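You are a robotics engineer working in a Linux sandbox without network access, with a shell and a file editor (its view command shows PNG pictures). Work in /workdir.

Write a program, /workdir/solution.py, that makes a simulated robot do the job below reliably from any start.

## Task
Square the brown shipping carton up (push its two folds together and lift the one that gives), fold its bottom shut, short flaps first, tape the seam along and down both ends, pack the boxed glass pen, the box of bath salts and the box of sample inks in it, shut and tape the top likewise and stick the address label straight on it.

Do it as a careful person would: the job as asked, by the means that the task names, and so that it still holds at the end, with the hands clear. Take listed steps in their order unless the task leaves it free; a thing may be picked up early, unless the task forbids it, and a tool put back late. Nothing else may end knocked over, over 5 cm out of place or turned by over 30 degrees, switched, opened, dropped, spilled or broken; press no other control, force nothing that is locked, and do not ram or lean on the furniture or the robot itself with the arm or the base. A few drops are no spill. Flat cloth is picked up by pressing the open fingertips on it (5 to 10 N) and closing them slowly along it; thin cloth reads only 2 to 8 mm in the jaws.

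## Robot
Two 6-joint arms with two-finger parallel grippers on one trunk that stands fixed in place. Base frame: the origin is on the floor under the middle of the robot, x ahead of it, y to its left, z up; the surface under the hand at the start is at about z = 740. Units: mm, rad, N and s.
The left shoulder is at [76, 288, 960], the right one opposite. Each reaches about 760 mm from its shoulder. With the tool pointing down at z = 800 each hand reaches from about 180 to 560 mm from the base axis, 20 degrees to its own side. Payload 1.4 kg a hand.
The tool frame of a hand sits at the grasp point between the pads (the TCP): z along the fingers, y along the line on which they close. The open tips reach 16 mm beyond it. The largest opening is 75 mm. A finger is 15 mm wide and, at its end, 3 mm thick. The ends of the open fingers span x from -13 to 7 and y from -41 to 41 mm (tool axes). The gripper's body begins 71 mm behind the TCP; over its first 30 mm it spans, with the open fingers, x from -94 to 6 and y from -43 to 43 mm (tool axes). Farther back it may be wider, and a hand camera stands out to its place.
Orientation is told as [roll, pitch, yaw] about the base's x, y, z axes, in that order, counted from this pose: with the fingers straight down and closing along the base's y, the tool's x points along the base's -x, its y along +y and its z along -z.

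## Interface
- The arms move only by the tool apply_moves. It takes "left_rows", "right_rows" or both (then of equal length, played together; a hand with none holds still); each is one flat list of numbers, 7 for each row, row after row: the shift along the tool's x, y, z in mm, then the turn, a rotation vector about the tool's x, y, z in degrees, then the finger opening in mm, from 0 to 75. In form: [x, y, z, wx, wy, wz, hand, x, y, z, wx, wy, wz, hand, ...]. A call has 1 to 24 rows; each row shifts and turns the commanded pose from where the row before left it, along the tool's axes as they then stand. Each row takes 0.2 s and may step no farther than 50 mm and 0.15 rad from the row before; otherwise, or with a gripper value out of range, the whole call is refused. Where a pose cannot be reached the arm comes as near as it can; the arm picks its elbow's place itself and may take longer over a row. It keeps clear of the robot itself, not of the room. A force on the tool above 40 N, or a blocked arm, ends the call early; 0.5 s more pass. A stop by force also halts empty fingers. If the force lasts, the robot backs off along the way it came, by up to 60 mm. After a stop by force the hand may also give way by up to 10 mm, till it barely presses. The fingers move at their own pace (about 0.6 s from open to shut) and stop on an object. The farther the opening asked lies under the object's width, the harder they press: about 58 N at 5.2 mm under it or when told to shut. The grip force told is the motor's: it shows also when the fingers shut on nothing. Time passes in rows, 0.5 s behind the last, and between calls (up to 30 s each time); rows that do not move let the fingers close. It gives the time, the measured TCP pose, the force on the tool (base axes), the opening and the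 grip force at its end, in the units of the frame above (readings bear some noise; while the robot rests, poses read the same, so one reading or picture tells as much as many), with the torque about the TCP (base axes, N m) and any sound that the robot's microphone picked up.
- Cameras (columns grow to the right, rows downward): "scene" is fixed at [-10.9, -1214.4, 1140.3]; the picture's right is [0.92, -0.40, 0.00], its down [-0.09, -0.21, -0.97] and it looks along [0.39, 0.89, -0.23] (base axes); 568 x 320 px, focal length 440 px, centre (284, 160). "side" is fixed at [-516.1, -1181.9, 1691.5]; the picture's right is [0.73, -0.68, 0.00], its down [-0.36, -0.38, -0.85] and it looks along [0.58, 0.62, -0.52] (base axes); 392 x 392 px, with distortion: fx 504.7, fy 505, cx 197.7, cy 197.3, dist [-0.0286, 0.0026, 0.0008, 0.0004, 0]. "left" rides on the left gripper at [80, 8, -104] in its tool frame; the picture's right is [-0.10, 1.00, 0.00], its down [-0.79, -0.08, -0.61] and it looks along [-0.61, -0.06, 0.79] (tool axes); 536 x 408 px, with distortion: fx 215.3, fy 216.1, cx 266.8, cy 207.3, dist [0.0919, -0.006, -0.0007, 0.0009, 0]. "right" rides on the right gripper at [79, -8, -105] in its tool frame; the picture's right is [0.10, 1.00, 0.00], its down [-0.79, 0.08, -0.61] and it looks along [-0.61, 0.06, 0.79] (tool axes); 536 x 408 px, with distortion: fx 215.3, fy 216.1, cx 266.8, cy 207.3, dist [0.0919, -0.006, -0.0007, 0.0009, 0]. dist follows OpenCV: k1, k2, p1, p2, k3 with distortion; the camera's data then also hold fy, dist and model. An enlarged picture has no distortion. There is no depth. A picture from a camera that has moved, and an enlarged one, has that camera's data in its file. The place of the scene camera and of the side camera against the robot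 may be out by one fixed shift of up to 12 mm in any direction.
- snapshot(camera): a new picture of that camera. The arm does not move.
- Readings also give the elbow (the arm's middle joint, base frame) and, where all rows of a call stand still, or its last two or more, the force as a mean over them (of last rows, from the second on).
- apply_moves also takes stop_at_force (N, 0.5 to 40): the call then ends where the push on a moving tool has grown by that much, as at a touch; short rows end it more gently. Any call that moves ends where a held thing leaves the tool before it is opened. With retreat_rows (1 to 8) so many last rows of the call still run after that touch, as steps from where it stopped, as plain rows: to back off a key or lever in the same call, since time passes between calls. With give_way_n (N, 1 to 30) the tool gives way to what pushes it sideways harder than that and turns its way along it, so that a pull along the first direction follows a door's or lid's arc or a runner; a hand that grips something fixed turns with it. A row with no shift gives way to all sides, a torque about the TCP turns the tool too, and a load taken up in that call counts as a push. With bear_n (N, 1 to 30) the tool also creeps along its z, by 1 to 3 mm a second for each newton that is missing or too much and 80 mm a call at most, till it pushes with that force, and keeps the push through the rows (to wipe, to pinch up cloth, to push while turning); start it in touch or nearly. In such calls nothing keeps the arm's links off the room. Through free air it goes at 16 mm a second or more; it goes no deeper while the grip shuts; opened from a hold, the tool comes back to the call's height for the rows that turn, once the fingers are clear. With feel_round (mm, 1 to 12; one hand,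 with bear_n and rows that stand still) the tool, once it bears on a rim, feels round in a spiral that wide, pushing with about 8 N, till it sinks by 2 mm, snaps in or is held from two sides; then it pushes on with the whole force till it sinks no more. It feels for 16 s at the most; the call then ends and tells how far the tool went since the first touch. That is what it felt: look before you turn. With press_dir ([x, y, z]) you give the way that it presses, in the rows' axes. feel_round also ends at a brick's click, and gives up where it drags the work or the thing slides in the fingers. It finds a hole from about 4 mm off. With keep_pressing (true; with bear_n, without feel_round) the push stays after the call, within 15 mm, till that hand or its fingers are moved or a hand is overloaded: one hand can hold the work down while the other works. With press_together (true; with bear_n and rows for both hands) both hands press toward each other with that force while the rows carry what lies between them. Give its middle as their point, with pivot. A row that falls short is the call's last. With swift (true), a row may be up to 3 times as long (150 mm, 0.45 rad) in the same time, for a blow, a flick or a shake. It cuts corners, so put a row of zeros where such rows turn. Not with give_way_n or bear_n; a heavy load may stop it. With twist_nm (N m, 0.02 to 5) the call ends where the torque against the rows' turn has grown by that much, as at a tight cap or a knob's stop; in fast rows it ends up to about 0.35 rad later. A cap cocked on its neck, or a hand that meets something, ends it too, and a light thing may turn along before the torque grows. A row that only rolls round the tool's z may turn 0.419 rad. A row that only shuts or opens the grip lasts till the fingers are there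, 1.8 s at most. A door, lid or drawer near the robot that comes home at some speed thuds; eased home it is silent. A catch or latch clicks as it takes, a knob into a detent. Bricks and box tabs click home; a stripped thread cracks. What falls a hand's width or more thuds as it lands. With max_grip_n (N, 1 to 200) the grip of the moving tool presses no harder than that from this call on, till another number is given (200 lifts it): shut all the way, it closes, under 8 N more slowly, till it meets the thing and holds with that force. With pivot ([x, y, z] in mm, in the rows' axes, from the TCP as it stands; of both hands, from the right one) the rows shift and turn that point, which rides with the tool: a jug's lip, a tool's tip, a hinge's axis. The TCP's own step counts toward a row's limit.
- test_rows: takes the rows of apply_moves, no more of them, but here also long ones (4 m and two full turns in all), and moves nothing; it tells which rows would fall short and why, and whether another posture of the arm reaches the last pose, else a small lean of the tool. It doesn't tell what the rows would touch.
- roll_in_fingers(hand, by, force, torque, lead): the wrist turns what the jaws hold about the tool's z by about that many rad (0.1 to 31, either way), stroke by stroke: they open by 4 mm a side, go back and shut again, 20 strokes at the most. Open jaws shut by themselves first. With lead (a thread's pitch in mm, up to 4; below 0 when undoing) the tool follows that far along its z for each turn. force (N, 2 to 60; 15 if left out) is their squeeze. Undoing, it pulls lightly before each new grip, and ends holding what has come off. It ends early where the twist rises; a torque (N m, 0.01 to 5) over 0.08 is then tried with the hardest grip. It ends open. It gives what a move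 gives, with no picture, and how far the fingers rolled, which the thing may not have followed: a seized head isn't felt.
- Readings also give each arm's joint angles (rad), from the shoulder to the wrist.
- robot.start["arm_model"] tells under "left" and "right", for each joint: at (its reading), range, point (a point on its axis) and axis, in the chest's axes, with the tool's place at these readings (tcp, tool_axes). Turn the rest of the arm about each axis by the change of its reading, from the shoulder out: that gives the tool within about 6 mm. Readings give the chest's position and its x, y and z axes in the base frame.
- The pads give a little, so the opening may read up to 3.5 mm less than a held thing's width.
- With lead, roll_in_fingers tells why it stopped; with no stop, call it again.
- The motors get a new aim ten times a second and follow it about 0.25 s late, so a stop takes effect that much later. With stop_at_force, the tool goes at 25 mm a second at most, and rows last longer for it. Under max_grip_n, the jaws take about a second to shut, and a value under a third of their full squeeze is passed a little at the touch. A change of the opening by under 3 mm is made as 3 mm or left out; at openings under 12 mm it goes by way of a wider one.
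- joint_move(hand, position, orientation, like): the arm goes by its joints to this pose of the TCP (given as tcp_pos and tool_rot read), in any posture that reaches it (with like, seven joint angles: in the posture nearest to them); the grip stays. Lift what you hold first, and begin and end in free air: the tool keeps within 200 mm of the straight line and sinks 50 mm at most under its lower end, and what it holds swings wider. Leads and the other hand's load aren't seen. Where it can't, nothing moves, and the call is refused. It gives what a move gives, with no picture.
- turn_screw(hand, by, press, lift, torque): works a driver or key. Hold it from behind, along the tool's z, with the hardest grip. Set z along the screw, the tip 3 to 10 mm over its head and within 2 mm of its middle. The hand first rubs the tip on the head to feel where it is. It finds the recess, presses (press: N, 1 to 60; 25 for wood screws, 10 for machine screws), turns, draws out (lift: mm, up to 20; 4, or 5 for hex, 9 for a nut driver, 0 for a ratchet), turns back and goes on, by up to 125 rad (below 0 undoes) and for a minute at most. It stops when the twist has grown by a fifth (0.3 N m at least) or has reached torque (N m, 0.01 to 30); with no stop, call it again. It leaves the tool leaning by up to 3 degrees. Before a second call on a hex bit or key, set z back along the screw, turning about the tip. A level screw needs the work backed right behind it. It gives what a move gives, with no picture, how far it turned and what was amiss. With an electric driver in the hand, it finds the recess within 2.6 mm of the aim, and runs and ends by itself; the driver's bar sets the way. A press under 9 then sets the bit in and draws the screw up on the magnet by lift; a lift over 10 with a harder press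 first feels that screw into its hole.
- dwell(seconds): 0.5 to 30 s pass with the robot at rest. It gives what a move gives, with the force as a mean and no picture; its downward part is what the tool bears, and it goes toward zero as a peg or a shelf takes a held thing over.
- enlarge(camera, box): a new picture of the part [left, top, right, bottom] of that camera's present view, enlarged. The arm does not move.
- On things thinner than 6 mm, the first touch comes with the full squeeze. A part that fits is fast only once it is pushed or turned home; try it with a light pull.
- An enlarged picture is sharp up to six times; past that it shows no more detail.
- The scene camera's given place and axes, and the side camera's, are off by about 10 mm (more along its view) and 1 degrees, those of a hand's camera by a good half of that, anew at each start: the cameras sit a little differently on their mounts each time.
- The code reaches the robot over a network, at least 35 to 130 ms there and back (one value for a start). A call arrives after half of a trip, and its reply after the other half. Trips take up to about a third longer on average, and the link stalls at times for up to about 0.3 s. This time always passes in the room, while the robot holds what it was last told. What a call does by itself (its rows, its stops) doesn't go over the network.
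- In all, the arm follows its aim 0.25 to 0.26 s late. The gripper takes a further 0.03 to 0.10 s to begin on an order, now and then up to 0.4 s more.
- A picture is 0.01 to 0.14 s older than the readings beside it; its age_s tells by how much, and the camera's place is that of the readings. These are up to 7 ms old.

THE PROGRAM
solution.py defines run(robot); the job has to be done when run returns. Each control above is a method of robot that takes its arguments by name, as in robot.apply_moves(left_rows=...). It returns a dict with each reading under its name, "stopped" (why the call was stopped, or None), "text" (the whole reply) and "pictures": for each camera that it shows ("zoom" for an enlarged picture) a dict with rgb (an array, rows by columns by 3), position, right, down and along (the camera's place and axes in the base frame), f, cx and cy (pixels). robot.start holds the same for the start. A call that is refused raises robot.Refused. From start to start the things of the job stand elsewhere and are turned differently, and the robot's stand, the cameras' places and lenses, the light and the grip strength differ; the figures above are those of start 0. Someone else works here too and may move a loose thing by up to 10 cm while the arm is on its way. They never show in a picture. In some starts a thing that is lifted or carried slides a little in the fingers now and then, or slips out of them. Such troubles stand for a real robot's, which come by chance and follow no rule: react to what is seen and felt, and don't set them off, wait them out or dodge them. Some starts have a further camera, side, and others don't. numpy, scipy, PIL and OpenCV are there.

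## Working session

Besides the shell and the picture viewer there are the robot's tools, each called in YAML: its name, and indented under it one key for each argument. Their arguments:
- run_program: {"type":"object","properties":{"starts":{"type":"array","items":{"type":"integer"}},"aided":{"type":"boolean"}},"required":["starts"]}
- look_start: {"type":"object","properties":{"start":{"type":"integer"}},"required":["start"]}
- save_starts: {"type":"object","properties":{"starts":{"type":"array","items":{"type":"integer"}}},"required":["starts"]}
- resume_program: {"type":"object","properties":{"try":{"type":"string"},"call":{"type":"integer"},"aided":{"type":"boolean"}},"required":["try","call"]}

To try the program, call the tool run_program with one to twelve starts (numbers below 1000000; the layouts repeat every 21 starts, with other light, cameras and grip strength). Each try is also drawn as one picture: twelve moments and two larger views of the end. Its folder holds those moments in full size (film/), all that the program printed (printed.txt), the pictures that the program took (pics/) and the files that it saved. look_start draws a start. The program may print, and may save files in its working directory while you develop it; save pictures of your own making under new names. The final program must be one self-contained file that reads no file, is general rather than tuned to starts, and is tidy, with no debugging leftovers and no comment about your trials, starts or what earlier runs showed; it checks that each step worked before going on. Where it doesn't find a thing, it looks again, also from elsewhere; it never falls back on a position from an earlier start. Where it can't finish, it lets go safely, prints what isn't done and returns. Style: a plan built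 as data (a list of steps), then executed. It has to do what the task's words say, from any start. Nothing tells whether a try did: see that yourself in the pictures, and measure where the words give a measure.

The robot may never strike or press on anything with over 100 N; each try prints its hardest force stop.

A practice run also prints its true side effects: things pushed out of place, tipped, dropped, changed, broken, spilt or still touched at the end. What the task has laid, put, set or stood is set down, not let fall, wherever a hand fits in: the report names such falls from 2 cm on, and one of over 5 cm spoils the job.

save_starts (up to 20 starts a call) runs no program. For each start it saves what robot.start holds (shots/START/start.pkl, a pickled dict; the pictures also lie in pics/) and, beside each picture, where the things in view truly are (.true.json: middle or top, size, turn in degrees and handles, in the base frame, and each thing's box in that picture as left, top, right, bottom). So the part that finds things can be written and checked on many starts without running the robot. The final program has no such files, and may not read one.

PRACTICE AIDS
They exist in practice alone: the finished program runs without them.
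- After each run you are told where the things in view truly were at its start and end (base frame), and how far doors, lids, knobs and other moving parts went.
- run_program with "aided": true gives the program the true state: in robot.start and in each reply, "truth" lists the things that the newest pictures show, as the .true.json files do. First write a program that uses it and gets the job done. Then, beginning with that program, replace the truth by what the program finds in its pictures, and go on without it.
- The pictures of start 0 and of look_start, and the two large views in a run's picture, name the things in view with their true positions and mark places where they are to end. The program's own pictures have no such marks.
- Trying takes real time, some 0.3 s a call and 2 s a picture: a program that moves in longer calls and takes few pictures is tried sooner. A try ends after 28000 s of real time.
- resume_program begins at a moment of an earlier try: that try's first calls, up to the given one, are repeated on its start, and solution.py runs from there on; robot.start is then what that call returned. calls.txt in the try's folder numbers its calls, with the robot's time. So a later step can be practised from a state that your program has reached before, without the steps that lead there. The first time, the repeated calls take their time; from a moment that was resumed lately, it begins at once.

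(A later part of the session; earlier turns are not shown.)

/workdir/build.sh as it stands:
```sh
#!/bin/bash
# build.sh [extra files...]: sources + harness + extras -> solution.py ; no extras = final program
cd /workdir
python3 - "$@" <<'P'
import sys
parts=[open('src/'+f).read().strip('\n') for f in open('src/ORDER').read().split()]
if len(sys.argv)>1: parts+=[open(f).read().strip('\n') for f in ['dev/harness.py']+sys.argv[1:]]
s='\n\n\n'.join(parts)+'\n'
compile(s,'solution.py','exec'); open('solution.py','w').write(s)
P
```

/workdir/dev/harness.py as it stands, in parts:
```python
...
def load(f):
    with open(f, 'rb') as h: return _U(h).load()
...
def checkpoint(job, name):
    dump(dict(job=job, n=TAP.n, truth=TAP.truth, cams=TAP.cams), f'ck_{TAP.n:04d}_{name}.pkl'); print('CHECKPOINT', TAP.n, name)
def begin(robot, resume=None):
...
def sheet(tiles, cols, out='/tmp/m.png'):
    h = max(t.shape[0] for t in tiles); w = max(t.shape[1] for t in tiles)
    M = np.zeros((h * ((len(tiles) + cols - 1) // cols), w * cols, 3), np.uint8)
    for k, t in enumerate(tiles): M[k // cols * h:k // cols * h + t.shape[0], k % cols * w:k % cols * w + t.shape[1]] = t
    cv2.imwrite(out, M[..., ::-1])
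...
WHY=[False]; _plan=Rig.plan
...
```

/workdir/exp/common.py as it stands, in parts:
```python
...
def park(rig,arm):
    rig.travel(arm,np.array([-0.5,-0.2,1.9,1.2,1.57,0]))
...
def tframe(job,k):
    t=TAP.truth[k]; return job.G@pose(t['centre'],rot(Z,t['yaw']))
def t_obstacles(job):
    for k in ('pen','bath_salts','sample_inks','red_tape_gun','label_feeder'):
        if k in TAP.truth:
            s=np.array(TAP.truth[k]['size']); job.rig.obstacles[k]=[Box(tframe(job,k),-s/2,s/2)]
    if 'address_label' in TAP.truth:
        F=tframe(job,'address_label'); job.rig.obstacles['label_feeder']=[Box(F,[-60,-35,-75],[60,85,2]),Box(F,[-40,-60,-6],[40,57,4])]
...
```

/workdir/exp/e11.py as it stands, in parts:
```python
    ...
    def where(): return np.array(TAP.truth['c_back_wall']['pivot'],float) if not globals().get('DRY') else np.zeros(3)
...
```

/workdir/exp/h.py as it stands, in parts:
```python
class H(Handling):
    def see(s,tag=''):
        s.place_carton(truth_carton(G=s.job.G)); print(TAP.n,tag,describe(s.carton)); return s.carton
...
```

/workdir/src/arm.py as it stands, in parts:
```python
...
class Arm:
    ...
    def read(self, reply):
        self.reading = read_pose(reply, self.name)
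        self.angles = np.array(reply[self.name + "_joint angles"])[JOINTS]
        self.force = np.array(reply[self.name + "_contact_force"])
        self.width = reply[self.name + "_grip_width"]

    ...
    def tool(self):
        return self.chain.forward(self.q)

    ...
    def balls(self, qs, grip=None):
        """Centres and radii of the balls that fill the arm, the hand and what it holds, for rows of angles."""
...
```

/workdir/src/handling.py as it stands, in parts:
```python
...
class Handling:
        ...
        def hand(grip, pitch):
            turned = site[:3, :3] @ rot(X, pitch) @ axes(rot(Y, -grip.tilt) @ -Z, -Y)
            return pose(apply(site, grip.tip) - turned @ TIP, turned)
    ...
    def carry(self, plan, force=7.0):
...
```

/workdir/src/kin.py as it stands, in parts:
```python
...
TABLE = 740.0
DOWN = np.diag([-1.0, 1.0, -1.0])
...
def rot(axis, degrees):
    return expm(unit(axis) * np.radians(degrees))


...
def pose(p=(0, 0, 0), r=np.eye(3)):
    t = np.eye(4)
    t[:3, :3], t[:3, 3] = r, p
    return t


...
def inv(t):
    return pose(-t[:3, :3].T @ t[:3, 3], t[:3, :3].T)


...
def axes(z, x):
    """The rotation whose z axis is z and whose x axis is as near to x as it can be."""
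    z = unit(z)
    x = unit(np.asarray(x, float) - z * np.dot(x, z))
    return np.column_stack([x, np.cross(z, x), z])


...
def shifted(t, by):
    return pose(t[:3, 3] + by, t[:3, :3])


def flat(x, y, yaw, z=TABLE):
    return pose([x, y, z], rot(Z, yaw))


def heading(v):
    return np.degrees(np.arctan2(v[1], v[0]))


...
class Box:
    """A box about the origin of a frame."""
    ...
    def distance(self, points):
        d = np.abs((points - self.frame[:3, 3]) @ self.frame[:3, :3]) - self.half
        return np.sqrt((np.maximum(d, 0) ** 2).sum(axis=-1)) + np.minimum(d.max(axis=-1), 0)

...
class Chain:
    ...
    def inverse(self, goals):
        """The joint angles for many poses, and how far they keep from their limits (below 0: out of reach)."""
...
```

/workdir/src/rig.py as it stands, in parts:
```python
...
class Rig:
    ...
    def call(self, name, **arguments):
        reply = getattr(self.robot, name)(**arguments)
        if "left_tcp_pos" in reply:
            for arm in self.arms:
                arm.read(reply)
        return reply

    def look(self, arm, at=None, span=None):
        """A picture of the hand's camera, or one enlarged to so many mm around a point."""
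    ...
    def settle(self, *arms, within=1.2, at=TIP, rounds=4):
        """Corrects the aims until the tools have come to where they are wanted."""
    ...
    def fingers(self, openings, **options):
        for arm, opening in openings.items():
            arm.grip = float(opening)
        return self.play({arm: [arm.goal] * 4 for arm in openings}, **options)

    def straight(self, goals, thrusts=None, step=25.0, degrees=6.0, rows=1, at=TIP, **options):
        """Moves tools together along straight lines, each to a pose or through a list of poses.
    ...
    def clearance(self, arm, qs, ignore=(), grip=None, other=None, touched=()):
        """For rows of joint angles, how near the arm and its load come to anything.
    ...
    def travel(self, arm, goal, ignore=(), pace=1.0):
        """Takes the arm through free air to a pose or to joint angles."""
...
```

```bash
cd /workdir && cat src/cam.py src/fit.py src/calib.py; cat tools/lib.py
```

```text
# ----------------------------------------------------------------------------------------------------------------------
# Pictures, and fitting models to them
# ----------------------------------------------------------------------------------------------------------------------

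TINTS = {"card": ([0.22, 0.30], [0.09, 0.12]), "table": ([0, 0], [0.07, 0.09])}


class Picture:
    """One picture with its lens. Points are given in the camera's frame: x right, y down, z ahead."""

    def __init__(self, data):
        self.rgb = np.asarray(data["rgb"], np.float32)
        self.height, self.width = self.rgb.shape[:2]
        self.focal = np.array([data["f"], data.get("fy", data["f"])])
        self.centre = np.array([data["cx"], data["cy"]]) - 0.5
        self.dist = np.array(data.get("dist", np.zeros(5)), float)
        self.read = pose(data["position"], axes(data["along"], data["right"]))
        self.frame = self.read

    def project(self, points):
        points = np.atleast_2d(points)
        xy = points[:, :2] / np.maximum(points[:, 2:], 1.0)
        xy *= np.minimum(1, 2.2 / np.maximum(np.linalg.norm(xy, axis=1, keepdims=True), 1e-9))
        x, y = xy.T
        k1, k2, p1, p2, k3 = self.dist
        r2 = x * x + y * y
        radial = 1 + r2 * (k1 + r2 * (k2 + r2 * k3))
        bent = np.column_stack([x * radial + 2 * p1 * x * y + p2 * (r2 + 2 * x * x),
                                y * radial + p1 * (r2 + 2 * y * y) + 2 * p2 * x * y])
        return bent * self.focal + self.centre

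    def rays(self, pixels):
        matrix = np.array([[self.focal[0], 0, self.centre[0]], [0, self.focal[1], self.centre[1]], [0, 0, 1]])
        stop = (cv2.TERM_CRITERIA_COUNT, 20, 0)
        xy = cv2.undistortPointsIter(np.asarray(pixels, float).reshape(-1, 1, 2), matrix, self.dist, None, None, stop)
        return np.column_stack([xy.reshape(-1, 2), np.ones(len(xy))])

    def inside(self, pixels, border=2):
        return ((pixels >= border) & (pixels <= [self.width - 1 - border, self.height - 1 - border])).all(axis=-1)

    def pixels(self, points):
        """Where points of the base frame appear."""
        points = np.asarray(points, float)
        return self.project(apply(inv(self.frame), points.reshape(-1, 3))).reshape(points.shape[:-1] + (2,))

    def on_plane(self, pixels, height):
        """The points of a level plane that these pixels show."""
        rays = self.rays(pixels) @ self.frame[:3, :3].T
        return self.frame[:3, 3] + rays * ((height - self.frame[2, 3]) / np.minimum(rays[:, 2], -1e-3))[:, None]

    def covered(self, points, pixels):
        """Which points of the camera's frame are hidden by the hand or by the other arm."""
        u, v = np.clip(pixels.round().astype(int), 0, [self.width - 1, self.height - 1]).T
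        balls = apply(inv(self.frame), self.blockers[:, :3])
        rays = points / np.linalg.norm(points, axis=1, keepdims=True)
        depth = np.clip(rays @ balls.T, 0, np.linalg.norm(points, axis=1, keepdims=True))
        aside = (balls ** 2).sum(axis=1) - 2 * depth * (rays @ balls.T) + depth ** 2
        return self.own[v, u] | (aside < (self.blockers[:, 3] + 3) ** 2).any(axis=1)

    def shows(self, points):
        """Which points of the base frame are in view."""
        seen = apply(inv(self.frame), np.reshape(points, (-1, 3)))
        pixels = self.project(seen)
        return (self.inside(pixels) & (seen[:, 2] > 15) & ~self.covered(seen, pixels)).reshape(np.shape(points)[:-1])

    def find_grey(self):
        """The colour of the bare table, or None where too little of it is in view."""
        v, u = np.mgrid[2:self.height:5, 2:self.width:5].reshape(2, -1)
        x, y, _ = self.on_plane(np.column_stack([u, v]), TABLE).T
        colours = np.log(cv2.blur(self.rgb, (5, 5))[v, u] + 4)
        tints = -np.diff(colours, axis=1)
        bare = (x > 250) & (x < 750) & (np.abs(y + 150) < 650) & ~self.own[v, u] & (colours.mean(axis=1) > 4.2)
        bare &= (np.abs(tints[:, 0] - 0.02) < 0.13) & (np.abs(tints[:, 1] - 0.08) < 0.17)
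        return np.exp(np.median(colours[bare], axis=0)) if bare.sum() > 400 else None

    @cached_property
    def colour(self):
        """The picture in units of the table's colour."""
        return ((self.rgb + 4) / self.grey).astype(np.float32)

    @cached_property
    def tint(self):
        """The logarithms of red over green and of green over blue."""
        return -np.diff(np.log(cv2.GaussianBlur(self.colour, (0, 0), 0.8)), axis=2)

    @cached_property
    def warmth(self):
        return self.colour[..., 0] - self.colour[..., 2]

    def like(self, material):
        """How much each pixel has this material's tint, from 0 to 1."""
        centre, spread = TINTS[material]
        return np.exp(-0.5 * ((((self.tint - centre) / spread) ** 2).sum(axis=2)) ** 2).astype(np.float32)


def sample(image, pixels):
    return map_coordinates(image, [pixels[..., 1], pixels[..., 0]], order=1, mode="nearest")
def solve(residuals, x, sigma, centre=None, scale=1.0, rounds=6):
    """Robust least squares with a Gaussian prior. Gives the solution and its covariance."""
    x, sigma = np.array(x, float), np.asarray(sigma, float)
    centre = np.zeros(len(x)) if centre is None else np.asarray(centre, float)
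    steps = np.diag(np.minimum(sigma, 1.0) * 1e-3)
    for _ in range(rounds):
        r = residuals(x)
        jac = np.column_stack([(residuals(x + s) - r) / s.max() for s in steps])
        step = np.zeros(len(x))
        for _ in range(5):
            weight = 1 / (1 + ((r + jac @ step) / scale) ** 2) / scale ** 2 / 4
            normal = jac.T @ (jac * weight[:, None]) + np.diag(sigma ** -2.0)
            step = -np.linalg.solve(normal, jac.T @ (weight * r) + (x - centre) / sigma ** 2)
        x += step
        if np.abs(step).max() < 0.02:
            break
    return x, np.linalg.inv(normal)


def along(segments, spacing):
    """Evenly spread places on line segments, as segment numbers and fractions."""
    counts = np.maximum(2, np.linalg.norm(segments[:, 1] - segments[:, 0], axis=1) / spacing).astype(int)
    return np.repeat(np.arange(len(segments)), counts), np.concatenate([(np.arange(n) + 0.5) / n for n in counts])


class Edges:
    """Where the edges of a model are found in a picture.

    Segments are given in the camera's frame. With sign 1 the feature is higher on the right of a segment
    as the picture shows it, with -1 on its left, with 0 on either side."""

    def __init__(self, picture, feature, segments, search, least, sign=1, spacing=5.0, hidden=None):
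        self.picture = picture
        index, part = along(segments, spacing)
        a, b = segments[index, 0], segments[index, 1]
        points = a + part[:, None] * (b - a)
        pixels = picture.project(points)
        tangent = picture.project(points + 0.01 * (b - a)) - pixels
        tangent /= np.linalg.norm(tangent, axis=1, keepdims=True) + 1e-9
        normal = tangent[:, ::-1] * [-1, 1]
        seen = picture.inside(pixels, 4) & (points[:, 2] > 15)
        if hasattr(picture, "own"):
            seen &= ~picture.covered(points, pixels)
        if hidden is not None:
            seen &= ~hidden(points, index)
        offsets = np.arange(-search - 1.5, search + 1.6, 0.5)
        line = pixels[:, None] + offsets[None, :, None] * normal[:, None]
        profile = sum(sample(feature, line + k * tangent[:, None]) for k in (-1.2, 0, 1.2)) / 3
        slope = gaussian_filter1d(profile, 1.4, axis=1, order=1) * 2
        sign = np.broadcast_to(sign, len(segments))[index, None]
        slope = np.where(sign == 0, np.abs(slope), slope * sign)
        slope[~picture.inside(line)] = 0
        peak = (slope[:, 3:-3] >= slope[:, 2:-4]) & (slope[:, 3:-3] >= slope[:, 4:-2])
        score = np.minimum(slope[:, 3:-3], 4 * least) + 0.05 * slope[:, 3:-3]
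        j = np.argmax(peak * score * (1 - 0.4 * np.abs(offsets[3:-3]) / search), axis=1) + 3
        k = np.arange(len(j))
        before, here, after = slope[k, j - 1], slope[k, j], slope[k, j + 1]
        shift = offsets[j] + 0.25 * np.clip((before - after) / np.minimum(before - 2 * here + after, -1e-6), -1, 1)
        found = seen & (here > least) & peak[k, j - 3]
        self.expected = np.bincount(index[seen], minlength=len(segments))
        self.index, self.part, self.normal = index[found], part[found], normal[found]
        self.pixels = (pixels + shift[:, None] * normal)[found]

    def residuals(self, segments):
        a, b = segments[self.index, 0], segments[self.index, 1]
        pixels = self.picture.project(a + self.part[:, None] * (b - a)) if len(a) else self.pixels
        return ((pixels - self.pixels) * self.normal).sum(axis=1)

    def support(self, segments, within=1.0):
        """For each segment, how many of its places lie on an edge."""
        return np.bincount(self.index[np.abs(self.residuals(segments)) < within], minlength=len(self.expected))


def chain_of(points):
    points = np.asarray(points, float)
    return np.stack([points[:-1], points[1:]], axis=1)
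# ----------------------------------------------------------------------------------------------------------------------
# Finding the flat carton, and calibrating the arms on it
# ----------------------------------------------------------------------------------------------------------------------


def flat_outline():
    """The upper face's edges of the flat carton, clockwise from above, about the middle of its lower long wall."""
    def edge(*corners):
        return [[x, y, min(12.5, 7 + (x + 115) * 5.5 / 150)] for x, y in corners]
    half = [edge((-111.6, 52), (-111.6, 128)), edge((-111.6, 128), (32, 128)), edge((38, 131.4), (261.8, 131.4)),
            edge((261.8, 131.4), (261.8, 55.5)), edge((32, 128), (32, 55.5)), edge((38, 55.5), (38, 131.4))]
    return np.vstack([half, np.array(half)[:, ::-1] * [1, -1, 1]])


FLAT_OUTLINE = flat_outline()
FLAT_MIDDLE = np.array([75.0, 0, 10])


def spot_flat_carton(picture, near=None):
    """Searches a picture for the flat carton. Gives its frame and how well it fits, from 0 to 1."""
    cell = 5.0
    xs, ys = np.meshgrid(np.arange(0, 900, cell), np.arange(-800, 450, cell))
    points = np.stack([xs, ys, np.full_like(xs, TABLE + 10)], axis=-1)
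    card = sample(picture.like("card"), picture.pixels(points))
    votes = ((2 * card - 1) * picture.shows(points)).astype(np.float32)
    u, v = np.meshgrid(*[np.arange(-56, 57) * cell] * 2)
    best = (-1, None)
    for yaw in np.arange(-130, -49, 2.0):
        local = np.abs(np.stack([u, v], axis=-1) @ rot(Z, yaw)[:2, :2]) - [187, 130]
        outside = local.max(axis=-1)
        kernel = np.where(outside < 0, 1 + 2.0 * (outside > -25), -3.0 * (outside < 25)).astype(np.float32)
        score = cv2.filter2D(votes, -1, kernel / np.abs(kernel).sum(), borderType=cv2.BORDER_CONSTANT)
        allowed = (xs > 230) & (xs < 720) if near is None else np.hypot(xs - near[0], ys - near[1]) < 130
        k = np.argmax(np.where(allowed, score, -1))
        if score.flat[k] > best[0]:
            best = (score.flat[k], flat(xs.flat[k], ys.flat[k], yaw) @ pose(-FLAT_MIDDLE * [1, 1, 0]))
    return best[1], best[0]


def outline_edges(picture, view, search):
    return Edges(picture, picture.warmth, apply(view, FLAT_OUTLINE), search, 0.04, spacing=6)


def fit_flat_carton(picture, frame):
    """Lays the flat carton's outline on a picture. Gives its edges and its pose for the camera, or None."""
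    start, x = inv(picture.frame) @ frame, np.zeros(6)
    middle = pose(FLAT_MIDDLE)
    for search, scale in ((16, 3), (10, 2), (6, 1), (3, 0.5), (2, 0.4)):
        outline = lambda x: apply(start @ middle @ twist(x) @ inv(middle), FLAT_OUTLINE)
        edges = outline_edges(picture, start @ middle @ twist(x) @ inv(middle), search)
        if search > 8:
            keep = edges.index % 6 < 4
            edges.index, edges.part, edges.normal, edges.pixels = (a[keep] for a in (edges.index, edges.part, edges.normal, edges.pixels))
        if len(edges.index) < 40:
            return None
        x, _ = solve(lambda x: edges.residuals(outline(x)), x, [20, 20, 12, 3, 3, 4], scale=scale)
    support = edges.support(outline(x))
    if support.sum() < 0.7 * edges.expected.sum() or (support >= 5).sum() < 7:
        return None
    return edges, start @ middle @ twist(x) @ inv(middle)


class Calibration:
    """Finds the errors of both arms, and where the flat carton lies, from pictures of it."""

    def __init__(self, rig):
        self.rig, self.views, self.places = rig, [], []

    def camera(self, arm, bent, errors):
        return arm.base(errors) @ arm.motors.forward(bent + np.radians(errors[:6])) @ arm.mount @ twist(errors[11:])

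    def add(self, picture):
        """Takes a picture in, if it shows the carton well enough."""
        fit = fit_flat_carton(picture, self.carton) if self.places else None
        if fit is None:
            frame, score = spot_flat_carton(picture)
            fit = fit_flat_carton(picture, frame) if score > 0.35 else None
        if fit is None:
            return False
        seen = picture.frame @ fit[1]
        known = sum(view[0].arm is picture.arm for view in self.views) >= 2
        if not self.places or np.linalg.norm(apply(seen, FLAT_MIDDLE) - apply(self.carton, FLAT_MIDDLE)) > (14 if known else 40):
            self.places.append([seen[0, 3], seen[1, 3], heading(seen[:, 0])])
        self.views.append((picture, fit[0], len(self.places) - 1))
        self.update()
        return True

    @property
    def carton(self):
        return flat(*self.places[-1])

    def update(self):
        n, arms = len(ERROR_SPREAD), self.rig.arms

        def residuals(arm, x):
            result = [np.zeros(0)]
            for picture, edges, place in self.views:
                if picture.arm is arm:
                    view = inv(self.camera(arm, picture.bent, x[:n])) @ flat(*x[n + 3 * place:n + 3 * place + 3])
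                    result.append(edges.residuals(apply(view, FLAT_OUTLINE))[::2])
            return np.concatenate(result)

        cache = {}

        def both(x):
            parts = []
            for k, arm in enumerate(arms):
                own = np.r_[x[k * n:(k + 1) * n], x[2 * n:]]
                key = (k, own.tobytes())
                if key not in cache:
                    cache[key] = residuals(arm, own)
                parts.append(cache[key])
            return np.concatenate(parts)

        x = np.concatenate([arm.errors for arm in arms] + self.places)
        sigma = np.r_[ERROR_SPREAD, ERROR_SPREAD, [100.0] * (3 * len(self.places))]
        centre = np.r_[np.zeros(2 * n), x[2 * n:]]
        for scale in (5, 1.5):
            x, covariance = solve(both, x, sigma, centre, scale, rounds=2)
        self.misfit = np.median(np.abs(both(x)))
        self.places = list(x[2 * n:].reshape(-1, 3))
        for k, arm in enumerate(arms):
            arm.calibrate(x[k * n:(k + 1) * n])
        for picture, _, _ in self.views:
            picture.frame = self.camera(picture.arm, picture.bent, picture.arm.errors)

    def next_view(self, arm):
        """The free posture from which another picture of the carton tells most about this arm."""
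        def slopes(bent):
            here = self.camera(arm, bent, arm.errors)
            moves = [inv(here) @ self.camera(arm, bent, arm.errors + 0.01 * step) for step in np.diag(ERROR_SPREAD)]
            return np.array([np.r_[m[:3, 3], np.degrees(logm(m[:3, :3])) / 0.25] for m in moves]).T * 100

        known = np.eye(len(ERROR_SPREAD))
        for picture, _, _ in self.views:
            if picture.arm is arm:
                known += slopes(picture.bent).T @ slopes(picture.bent)
        random, middle = self.rig.random, apply(self.carton, FLAT_MIDDLE)
        eyes = random.uniform([180, middle[1] - 230, 940], [600, middle[1] + 280, 1130], (500, 3))
        goals = [aimed(arm, eye, middle + random.normal(0, 20, 3), random.uniform(-110, 110), 14) for eye in eyes]
        qs, slack = arm.chain.inverse(goals)
        qs = qs[slack > 0]
        qs = qs[self.rig.clearance(arm, qs) > 40]
        best = (-1, None)
        for q in qs[:60]:
            corners = apply(inv(arm.chain.forward(q) @ arm.camera) @ self.carton, FLAT_OUTLINE.reshape(-1, 3))
            pixels = arm.lens.project(corners)
            if (arm.lens.inside(pixels) & (pixels[:, 1] < 290)).mean() > 0.8:
                jac = slopes(q - np.radians(arm.errors[:6]))
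                best = max(best, (np.linalg.slogdet(known + jac.T @ jac)[1], q), key=lambda b: b[0])
        return best[1]


def aimed(arm, eye, at, roll=0.0, above=20.0):
    """The tool's pose that puts its camera at the eye, with a point so many degrees above the picture's middle."""
    sight = unit(np.asarray(at, float) - eye)
    ahead = unit((np.asarray(at, float) - arm.chain.points[0]) * [1, 1, 0]) + 0.6 * Z
    return pose(eye, axes(sight, np.cross(ahead, sight)) @ rot(Z, roll) @ rot(X, -above)) @ inv(arm.camera)
import pickle,sys,glob,json,os
for _f in open('/workdir/src/ORDER').read().split(): exec(compile(open('/workdir/src/'+_f).read(),_f,'exec'))
exec(open('/workdir/dev/harness.py').read())
class FakeRobot:
    class Refused(Exception): pass
    def __init__(s,n): s.start=pickle.load(open(f'/workdir/shots/{n}/start.pkl','rb'))
def truth_of(n):
    return {SHORT(t['name']):t for f in glob.glob(f'/workdir/shots/{n}/pics/*.true.json') for t in json.load(open(f))['things']}
def carton_of(t):
    if 'c' in t: return flat(*t['c']['centre'][:2],t['c']['yaw'])
    w=t.get('c_back_wall') or t['c_right_wall']; yaw=heading(-np.array(w['axis']))-90
    T=flat(*w['pivot'][:2],yaw); return T@pose([-265 if 'c_back_wall' in t else -115,0,0])
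exec(open('/workdir/exp/common.py').read())
```

View /workdir/start0/pics/000_scene.png

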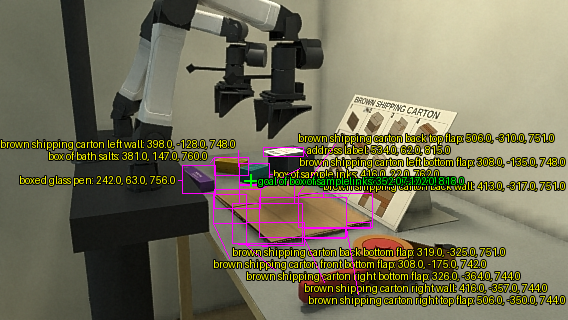

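```bash
cd /workdir && cat > /tmp/g.py <<'E'
exec(open('/workdir/tools/lib.py').read())
d=load('/workdir/runs/018_start4/gun.pkl')
sheet([cv2.resize(p.rgb.astype(np.uint8),(536,408)) for p in d['pics']],3,'/tmp/m.png')
E
python3 /tmp/g.py; ls runs | tail -5
```

```text
031_start4
032_start4
033_start4
034_start4
035_start4
```

View /tmp/m.png

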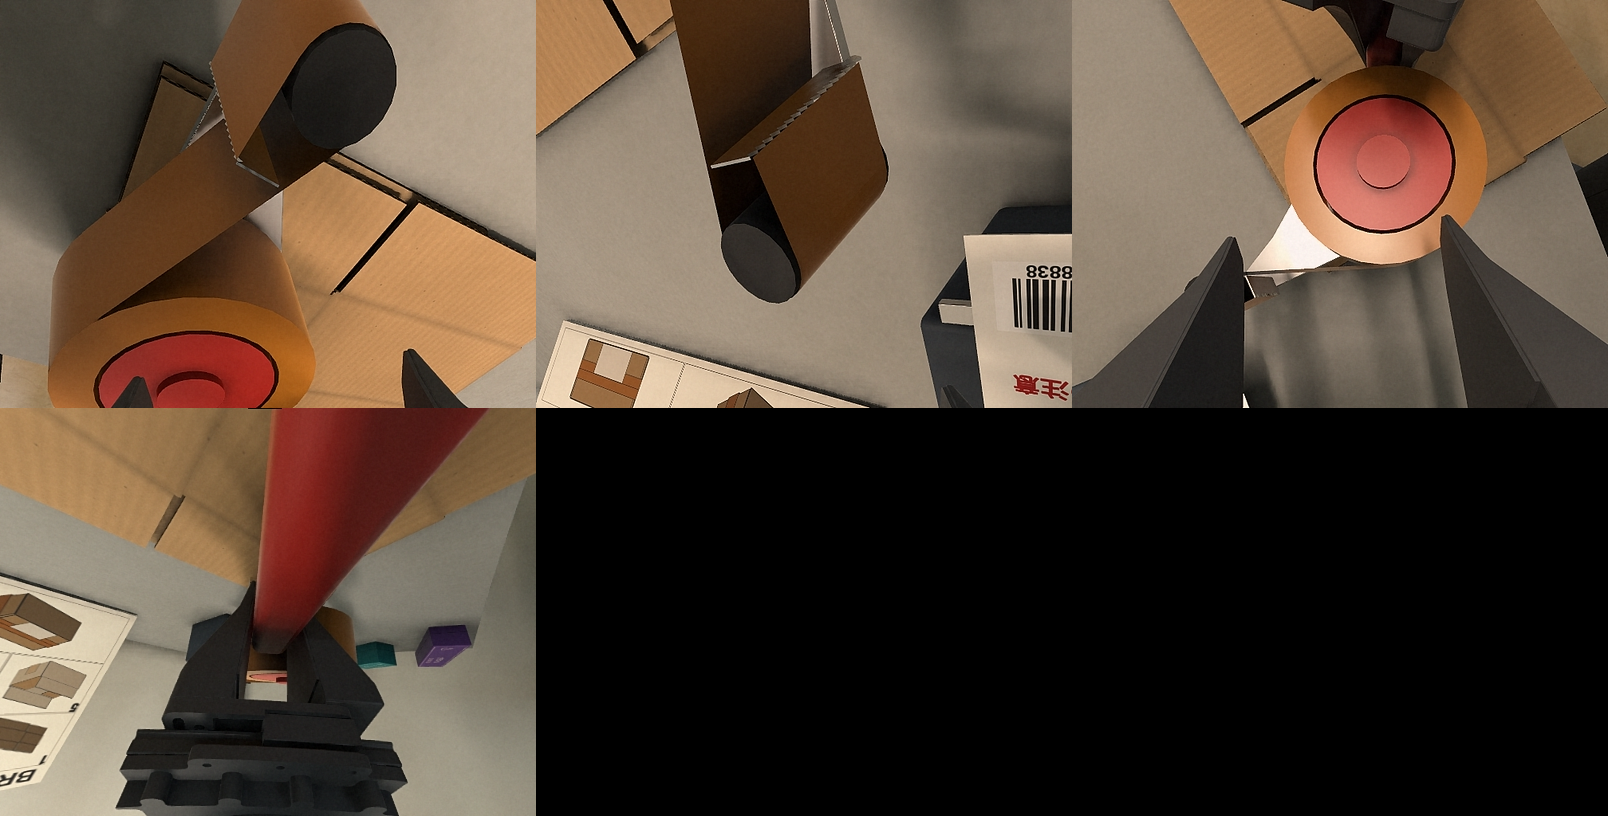

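```bash
cd /workdir && cat > src/things.py <<'E'
# ----------------------------------------------------------------------------------------------------------------------
# Loose things, and how they are taken and set down
# ----------------------------------------------------------------------------------------------------------------------


class Thing:
    """A loose thing. Its frame lies in its middle, with x along it and z up as it lies on the table."""

    def __init__(self, name, parts, weight, width, squeeze):
        self.name, self.parts, self.weight, self.width, self.squeeze = name, np.array(parts, float), weight, width, squeeze
        self.size = self.parts[:, 1].max(axis=0) - self.parts[:, 0].min(axis=0)
        self.frame = self.grasp = None

    def boxes(self, frame):
        return [Box(frame, low, high) for low, high in self.parts]

    def lying(self, x, y, yaw):
        return flat(x, y, yaw, TABLE + self.size[2] / 2)


def boxed(name, size, weight):
    return Thing(name, [[np.multiply(size, -0.5), np.multiply(size, 0.5)]], weight, size[1], 15)


def tape_gun():
    return Thing("tape gun", [[[-153, -29, -16], [-15, -5, 16]], [[-12, -42, -29], [90, 58, 29]], [[90, -60, -29], [152, -18, 29]]], 5.6, 22, 200)


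def gun_grasp(toward_nose, lean):
    """A grasp of the gun's handle from above, with the hand's camera toward its nose or away from it."""
    if toward_nose:
        return pose([-34, -17, -8], rot(Y, lean) @ axes(-Z, X))
    return pose([-42, -17, -7], rot(Y, -lean) @ DOWN)


class Carrying:
    """Takes things and sets them down."""

    def __init__(self, rig):
        self.rig = rig

    def place(self, thing, frame):
        thing.frame = frame
        self.rig.obstacles[thing.name] = thing.boxes(frame)

    def opening(self, thing):
        return min(75.0, thing.width + 34)

    def rate(self, arm, thing, frames, grasps, lift=60.0):
        """For each frame of the thing and each grasp, how awkward it is to take it there or to set it down."""
        tools = (np.reshape(frames, (-1, 1, 4, 4)) @ np.reshape(grasps, (-1, 4, 4)))
        costs = np.zeros(tools.shape[:2])
        for height in (0, lift):
            qs, slack = arm.chain.inverse(pose(height * Z) @ tools)
            free = np.full(len(qs), -1.0)
            if (slack > 0).any():
                free[slack > 0] = self.rig.clearance(arm, qs[slack > 0], (thing.name, "table", "arm"), self.opening(thing))
            costs += np.where(free > 4, 60 * np.maximum(0.3 - slack, 0) ** 2 + 0.01 * np.maximum(25 - free, 0) ** 2, np.inf).reshape(costs.shape)
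        return costs

    def hover(self, arm, thing, grasp, lift=60.0):
        self.rig.fingers({arm: self.opening(thing)})
        self.rig.travel(arm, shifted(thing.frame @ grasp, lift * Z))
        self.rig.settle(arm)

    def take(self, arm, thing, grasp, lift=60.0):
        rig, at = self.rig, thing.frame @ grasp
        rig.straight({arm: shifted(at, 12 * Z)}, step=15)
        rig.settle(arm)
        rig.straight({arm: at}, rows=2)
        rig.settle(arm, within=1.5)
        rig.fingers({arm: 0}, max_grip_n=thing.squeeze)
        rig.fingers({arm: 0})
        if abs(arm.width + 1 - thing.width) > 5:
            rig.fingers({arm: self.opening(thing)})
            rig.straight({arm: shifted(at, lift * Z)})
            return False
        self.hold(arm, thing, inv(thing.frame) @ arm.tool)
        rig.straight({arm: shifted(at, lift * Z)}, step=12)
        return abs(arm.width + 1 - thing.width) < 5

    def hold(self, arm, thing, grasp):
        thing.grasp = grasp
        self.rig.obstacles.pop(thing.name, None)
        arm.carry(np.vstack([box.balls(24) for box in thing.boxes(inv(grasp))]), thing.weight, inv(grasp)[:3, 3])

    def set_down(self, arm, thing, frame, lift=60.0):
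        rig, at = self.rig, frame @ thing.grasp
        rig.travel(arm, shifted(at, lift * Z))
        rig.straight({arm: shifted(at, 8 * Z)}, step=15)
        rig.settle(arm)
        rig.straight({arm: at}, {arm: -(thing.weight + 1) * Z}, rows=4, at=arm.middle)
        arm.carry()
        arm.thrust, arm.push = np.zeros(3), np.zeros(6)
        rig.fingers({arm: self.opening(thing)}, max_grip_n=200)
        rig.straight({arm: shifted(at, lift * Z)}, step=15)
        self.place(thing, frame)
E
echo "kin.py cam.py fit.py arm.py rig.py carton.py calib.py handling.py things.py" > src/ORDER
cat > exp/e21.py <<'E'
def tgun(job):
    t=TAP.truth['red_tape_gun']; print('gun',{k:v for k,v in t.items() if k not in('name','box','size')}); return tframe(job,'red_tape_gun')
def run(robot):
    WHY[0]=True
    job=begin(robot,'035*/ck_0220*'); rig=job.rig; L,R=rig.arms; h=hand(job); t_obstacles(job); dry=globals().get('DRY')
    c=h.see(); del rig.obstacles['red_tape_gun']
    k=Carrying(rig); gun=job.gun=tape_gun(); k.place(gun,tgun(job)); job.gun_home=gun.frame
    rig.straight({a:shifted(a.target,30*Z) for a in rig.arms}); park(rig,L)
    A=[gun_grasp(False,l) for l in (0,10,20,30,40)]; B=[gun_grasp(True,l) for l in (0,8,15)]
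    spots=[gun.lying(x,y,yaw) for x in range(300,601,40) for y in range(-700,-399,40) for yaw in range(-180,180,15)]
    t0=time.time()
    ca=k.rate(R,gun,gun.frame,A)[0]; cs=k.rate(R,gun,spots,A); cb=k.rate(R,gun,spots,B)
    tot=(ca+cs).min(1)+cb[:,0]
    free=np.array([min(b.distance(np.vstack([x.balls(24) for x in gun.boxes(s)])[:,:3]).min() for n,bs in rig.obstacles.items() if n!=gun.name for b in bs) if np.isfinite(t) else 0 for s,t in zip(spots,tot)])
    tot[free<70]=np.inf
    print(ca,time.time()-t0)
    for i in np.argsort(tot)[:12]: print(spots[i][:2,3],round(heading(spots[i][:,0])),round(tot[i],1),cs[i],cb[i],round(free[i]))
    i=np.argmin(tot); a=A[np.argmin(ca+cs[i])]
    k.hover(R,gun,a)
    if not dry:
        rig.call('dwell',seconds=6); rig.look(R); k.place(gun,tgun(job)); k.hover(R,gun,a)
    print(k.take(R,gun,a),R.width)
    if dry: k.hold(R,gun,a)
    k.set_down(R,gun,spots[i])
    k.hover(R,gun,B[0])
    if not dry:
        rig.look(R); print(gun.frame[:3,3]); k.place(gun,tgun(job)); print(gun.frame[:3,3]); k.hover(R,gun,B[0])
    print(k.take(R,gun,B[0]),R.width)
    if dry: k.hold(R,gun,B[0])
    rig.look(R); tgun(job); print((R.tool@inv(gun.grasp))[:3,3]); checkpoint(job,'gunB')
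E
./build.sh exp/common.py exp/h.py exp/e21.py && python3 tools/dry.py 4
```

```text
220  at [ 411.8 -176.8  871.4] x [0.13, -0.99, -0.0] z [-0.0, 0.0, -1.0] corner 89.3 bot(f,r,b,l) [53.1 87.9 45.8 88.3] top [ 1.5  0.  -0.2  0.8]
gun {'centre': [532.0, -566.0, 769.0], 'yaw': 26.0, 'tilt': 0, 'foot_top_z': [740.0, 798.0], 'handles': [[455.0, -622.0, 769.0]], 'n': 91}Traceback (most recent call last):
  File "/workdir/tools/dry.py", line 22, in <module>
    Rig.call=call; DRY=True; t0=time.time(); d=Dry(int(sys.argv[1])); run(d); print('dry ok: robot s',round(d.t),'cpu s',round(time.time()-t0))
                                                                      ~~~^^^
  File "solution.py", line 1617, in run
  File "solution.py", line 706, in straight
Trouble: the left arm cannot follow its way
```

```bash
cd /workdir && sed -i 's/    rig.straight({a:shifted(a.target,30\*Z) for a in rig.arms}); park(rig,L)/    park(rig,L)/' exp/e21.py && ./build.sh exp/common.py exp/h.py exp/e21.py && python3 tools/dry.py 4
```

```text
220  at [ 411.8 -176.8  871.4] x [0.13, -0.99, -0.0] z [-0.0, 0.0, -1.0] corner 89.3 bot(f,r,b,l) [53.1 87.9 45.8 88.3] top [ 1.5  0.  -0.2  0.8]
gun {'centre': [532.0, -566.0, 769.0], 'yaw': 26.0, 'tilt': 0, 'foot_top_z': [740.0, 798.0], 'handles': [[455.0, -622.0, 769.0]], 'n': 91}
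[inf inf 2.9 0.  0. ] 1.6327216625213623
[ 300. -620.] -135 0.0 [0.  0.  0.  0.  0.5] [0. 0. 0.] 208
[ 300. -620.] 30 0.0 [0.  0.  0.  0.  0.8] [0. 0. 0.] 255
[ 500. -540.] -105 0.0 [0. 0. 0. 0. 0.] [0.  0.  0.5] 116
[ 500. -460.] 60 0.0 [0. 0. 0. 0. 0.] [0. 0. 0.] 100
[ 500. -500.] -105 0.0 [0. 0. 0. 0. 0.] [0. 0. 0.] 77
[ 460. -540.] 45 0.0 [0. 0. 0. 0. 0.] [0.  0.  0.2] 122
[ 460. -460.] 60 0.0 [0.  0.  0.  0.  0.1] [0. 0. 0.] 95
[ 300. -580.] 30 0.0 [0.  0.  0.  0.  0.1] [0. 0. 0.] 215
[ 460. -540.] -105 0.0 [0. 0. 0. 0. 0.] [0.  0.3 1.2] 111
[ 300. -500.] 30 0.0 [0. 0. 0. 0. 0.] [0.  0.2 1.5] 136
[ 420. -620.] -120 0.0 [0. 0. 0. 0. 0.] [0.  0.  0.1] 200
[ 420. -580.] -120 0.0 [0.  0.  0.  0.  0.1] [0. 0. 0.] 160
False 56.0
False 56.0
gun {'centre': [532.0, -566.0, 769.0], 'yaw': 26.0, 'tilt': 0, 'foot_top_z': [740.0, 798.0], 'handles': [[455.0, -622.0, 769.0]], 'n': 91}
[ 300.5 -698.8  827.5]
CHECKPOINT 245 gunB
dry ok: robot s 43 cpu s 2
```

```bash
cd /workdir && sed -i 's/for x in range(300,601,40)/for x in range(420,601,40)/; s/    tot=(ca+cs).min(1)+cb\[:,0\]/    tot=(ca+cs).min(1)+cb[:,0]+np.array([sum(np.divide(gap(s,gun.frame),(100,90))) for s in spots])/' exp/e21.py && ./build.sh exp/common.py exp/h.py exp/e21.py && python3 tools/dry.py 4 | sed -n 3,6p
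```

```text
[inf inf 2.9 0.  0. ] 0.8294415473937988
[ 460. -540.] 45 1.0 [0. 0. 0. 0. 0.] [0.  0.  0.2] 122
[ 500. -540.] 45 1.0 [4.4 0.7 0.1 0.  0. ] [0.4 1.6 4.2] 83
[ 460. -500.] 45 1.2 [0. 0. 0. 0. 0.] [0.  0.5 1.6] 122
```

resume_program:
  try: "035_start4"
  call: 220
  aided: true

```text
start 4: the program ran to its end; ended at 634 s after 50 calls; force stops 0; side effects: po gun is still touched; picture: runs/036_start4/film.png
truly, at the start (base frame, mm): brown shipping carton middle [353.0, -154.0, 742.0], turned -77.0 degrees; boxed glass pen middle [313.0, 116.0, 756.0], turned 73.0 degrees; brown shipping carton inside top [305.0, -165.0, 818.0], turned -77.0 degrees; box of bath salts middle [478.0, 219.0, 760.0], turned -14.0 degrees; box of sample inks middle [436.0, 91.0, 762.0], turned -161.0 degrees; address label middle [581.0, 65.0, 815.0], turned -85.0 degrees; brown shipping carton left wall middle [344.0, -115.0, 748.0], turned to 2.0 degrees (shut 90.0, open 0.0); brown shipping carton front bottom flap middle [262.0, -175.0, 742.0], turned to 0.0 degrees (shut 90.0, open 0.0); brown shipping carton back wall middle [386.0, -301.0, 751.0], turned to 178.0 degrees (shut 90.0, open 0.0); brown shipping carton left bottom flap middle [257.0, -135.0, 748.0], turned to 0.0 degrees (shut 90.0, open 0.0); brown shipping carton back bottom flap middle [295.0, -321.0, 751.0], turned to 0.0 degrees (shut 90.0, open 0.0); brown shipping carton front top flap middle [445.0, -134.0, 742.0], turned to 0.0 degrees (shut 90.0, open 0.0); brown shipping carton left top flap middle [432.0, -95.0, 748.0], turned to 0.0 degrees (shut 90.0, open 0.0); brown shipping carton right wall middle [395.0, -340.0, 744.0], turned to 2.0 degrees (shut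 90.0, open 0.0); brown shipping carton back top flap middle [478.0, -280.0, 751.0], turned to 0.0 degrees (shut 90.0, open 0.0); brown shipping carton right bottom flap middle [307.0, -359.0, 744.0], turned to -0.0 degrees (shut 90.0, open 0.0)
truly, at the end (base frame, mm): brown shipping carton middle [333.0, -193.0, 871.0], turned -83.0 degrees; boxed glass pen middle [295.0, 322.0, 756.0], turned 79.0 degrees; brown shipping carton inside top [409.0, -184.0, 921.0], turned -83.0 degrees; box of bath salts middle [502.0, 368.0, 760.0], turned -1.0 degrees; box of sample inks middle [412.0, 321.0, 762.0], turned -151.0 degrees; address label middle [581.0, 65.0, 815.0], turned -85.0 degrees; red tape gun middle [450.0, -544.0, 828.0], turned 43.0 degrees; brown shipping carton right top flap middle [423.0, -301.0, 782.0], turned to 0.0 degrees (shut 90.0, open 0.0); brown shipping carton right wall middle [423.0, -301.0, 871.0], turned to 89.3 degrees (shut 90.0, open 0.0); brown shipping carton right bottom flap middle [419.0, -263.0, 925.0], turned to 87.9 degrees (shut 90.0, open 0.0); brown shipping carton front top flap middle [334.0, -193.0, 778.0], turned to 1.5 degrees (shut 90.0, open 0.0); brown shipping carton back top flap middle [486.0, -177.0, 778.0], turned to -0.2 degrees (shut 90.0, open 0.0); brown shipping carton back wall middle [486.0, -177.0, 871.0], turned to 90.7 degrees (shut 90.0, open 0.0); brown shipping carton front bottom flap middle [364.0, -189.0, 950.0], turned to 53.1 degrees (shut 90.0, open 0.0); brown shipping carton back bottom flap middle [459.0, -180.0, 954.0], turned to 45.8 degrees (shut 90.0, open 0.0)
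truly, parts that move: brown shipping carton left wall turns from 90 (shut) to 0 (open) degrees: 2 at the start, 2 to 92.2 on the way, 89.3 at the end; brown shipping carton front bottom flap turns from 90 (shut) to 0 (open) degrees: 0 at the start, -1.5 to 90.3 on the way, 53.1 at the end; brown shipping carton back wall turns from 90 (shut) to 0 (open) degrees: 178 at the start, 87.8 to 178 on the way, 90.7 at the end; brown shipping carton left bottom flap turns from 90 (shut) to 0 (open) degrees: 0 at the start, 0 to 90 on the way, 88.3 at the end; brown shipping carton back bottom flap turns from 90 (shut) to 0 (open) degrees: 0 at the start, -1.4 to 78.8 on the way, 45.8 at the end; brown shipping carton front top flap turns from 90 (shut) to 0 (open) degrees: 0 at the start, 0 to 1.5 on the way, 1.5 at the end; brown shipping carton left top flap turns from 90 (shut) to 0 (open) degrees: 0 at the start, 0 to 0.8 on the way, 0.8 at the end; brown shipping carton right wall turns from 90 (shut) to 0 (open) degrees: 2 at the start, 2 to 92.2 on the way, 89.3 at the end
220  at [ 411.8 -176.8  871.4] x [0.13, -0.99, -0.0] z [-0.0, 0.0, -1.0] corner 89.3 bot(f,r,b,l) [53.1 87.9 45.8 88.3] top [ 1.5  0.  -0.2  0.8]
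gun {'centre': [532.0, -566.0, 769.0], 'yaw': 26.0, 'tilt': 0, 'foot_top_z': [740.0, 798.0], 'handles': [[455.0, -622.0, 769.0]], 'n': 91}
[inf inf 2.9 0.  0. ] 1.0479164123535156
[ 460. -540.] 45 1.0 [0. 0. 0. 0. 0.] [0.  0.  0.2] 122
[ 500. -540.] 45 1.0 [4.4 0.7 0.1 0.  0. ] [0.4 1.6 4.2] 83
[ 460. -500.] 45 1.2 [0. 0. 0. 0. 0.] [0.  0.5 1.6] 122
[ 500. -500.] 45 1.3 [0.3 0.  0.  0.  0. ] [0.4 1.4 3. ] 83
[ 500. -460.] 60 1.4 [0. 0. 0. 0. 0.] [0. 0. 0.] 100
[ 420. -540.] 45 1.4 [0. 0. 0. 0. 0.] [0. 0. 0.] 161
[ 460. -500.] 60 1.4 [0.  0.  0.  0.1 1.7] [0. 0. 0.] 135
[ 420. -580.] 45 1.4 [0.  0.  0.  0.  0.2] [0. 0. 0.] 162
[ 420. -620.] 30 1.4 [0.3 0.  0.  0.  0. ] [0.1 0.6 1.7] 173
[ 460. -580.] 45 1.5 [0.7 0.3 0.2 0.2 0.6] [0.2 0.5 1.1] 123
[ 420. -500.] 45 1.5 [0. 0. 0. 0. 0.] [0.  0.  0.5] 136
[ 460. -460.] 60 1.6 [0.  0.  0.  0.  0.1] [0. 0. 0.] 95
gun {'centre': [532.0, -566.0, 769.0], 'yaw': 26.0, 'tilt': 0, 'foot_top_z': [740.0, 798.0], 'handles': [[455.0, -622.0, 769.0]], 'n': 228}
True 22.0
[ 460. -540.  769.]
gun {'centre': [451.0, -546.0, 769.0], 'yaw': 44.0, 'tilt': 0, 'foot_top_z': [740.0, 798.0], 'handles': [[396.0, -623.0, 769.0]], 'n': 258}
[ 459.1 -537.2  769. ]
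True 21.8
gun {'centre': [450.0, -544.0, 828.0], 'yaw': 43.0, 'tilt': 0, 'foot_top_z': [798.0, 858.0], 'handles': [[394.0, -621.0, 828.0]], 'n': 270}
[ 459.  -535.2  827.1]
CHECKPOINT 270 gunB
```

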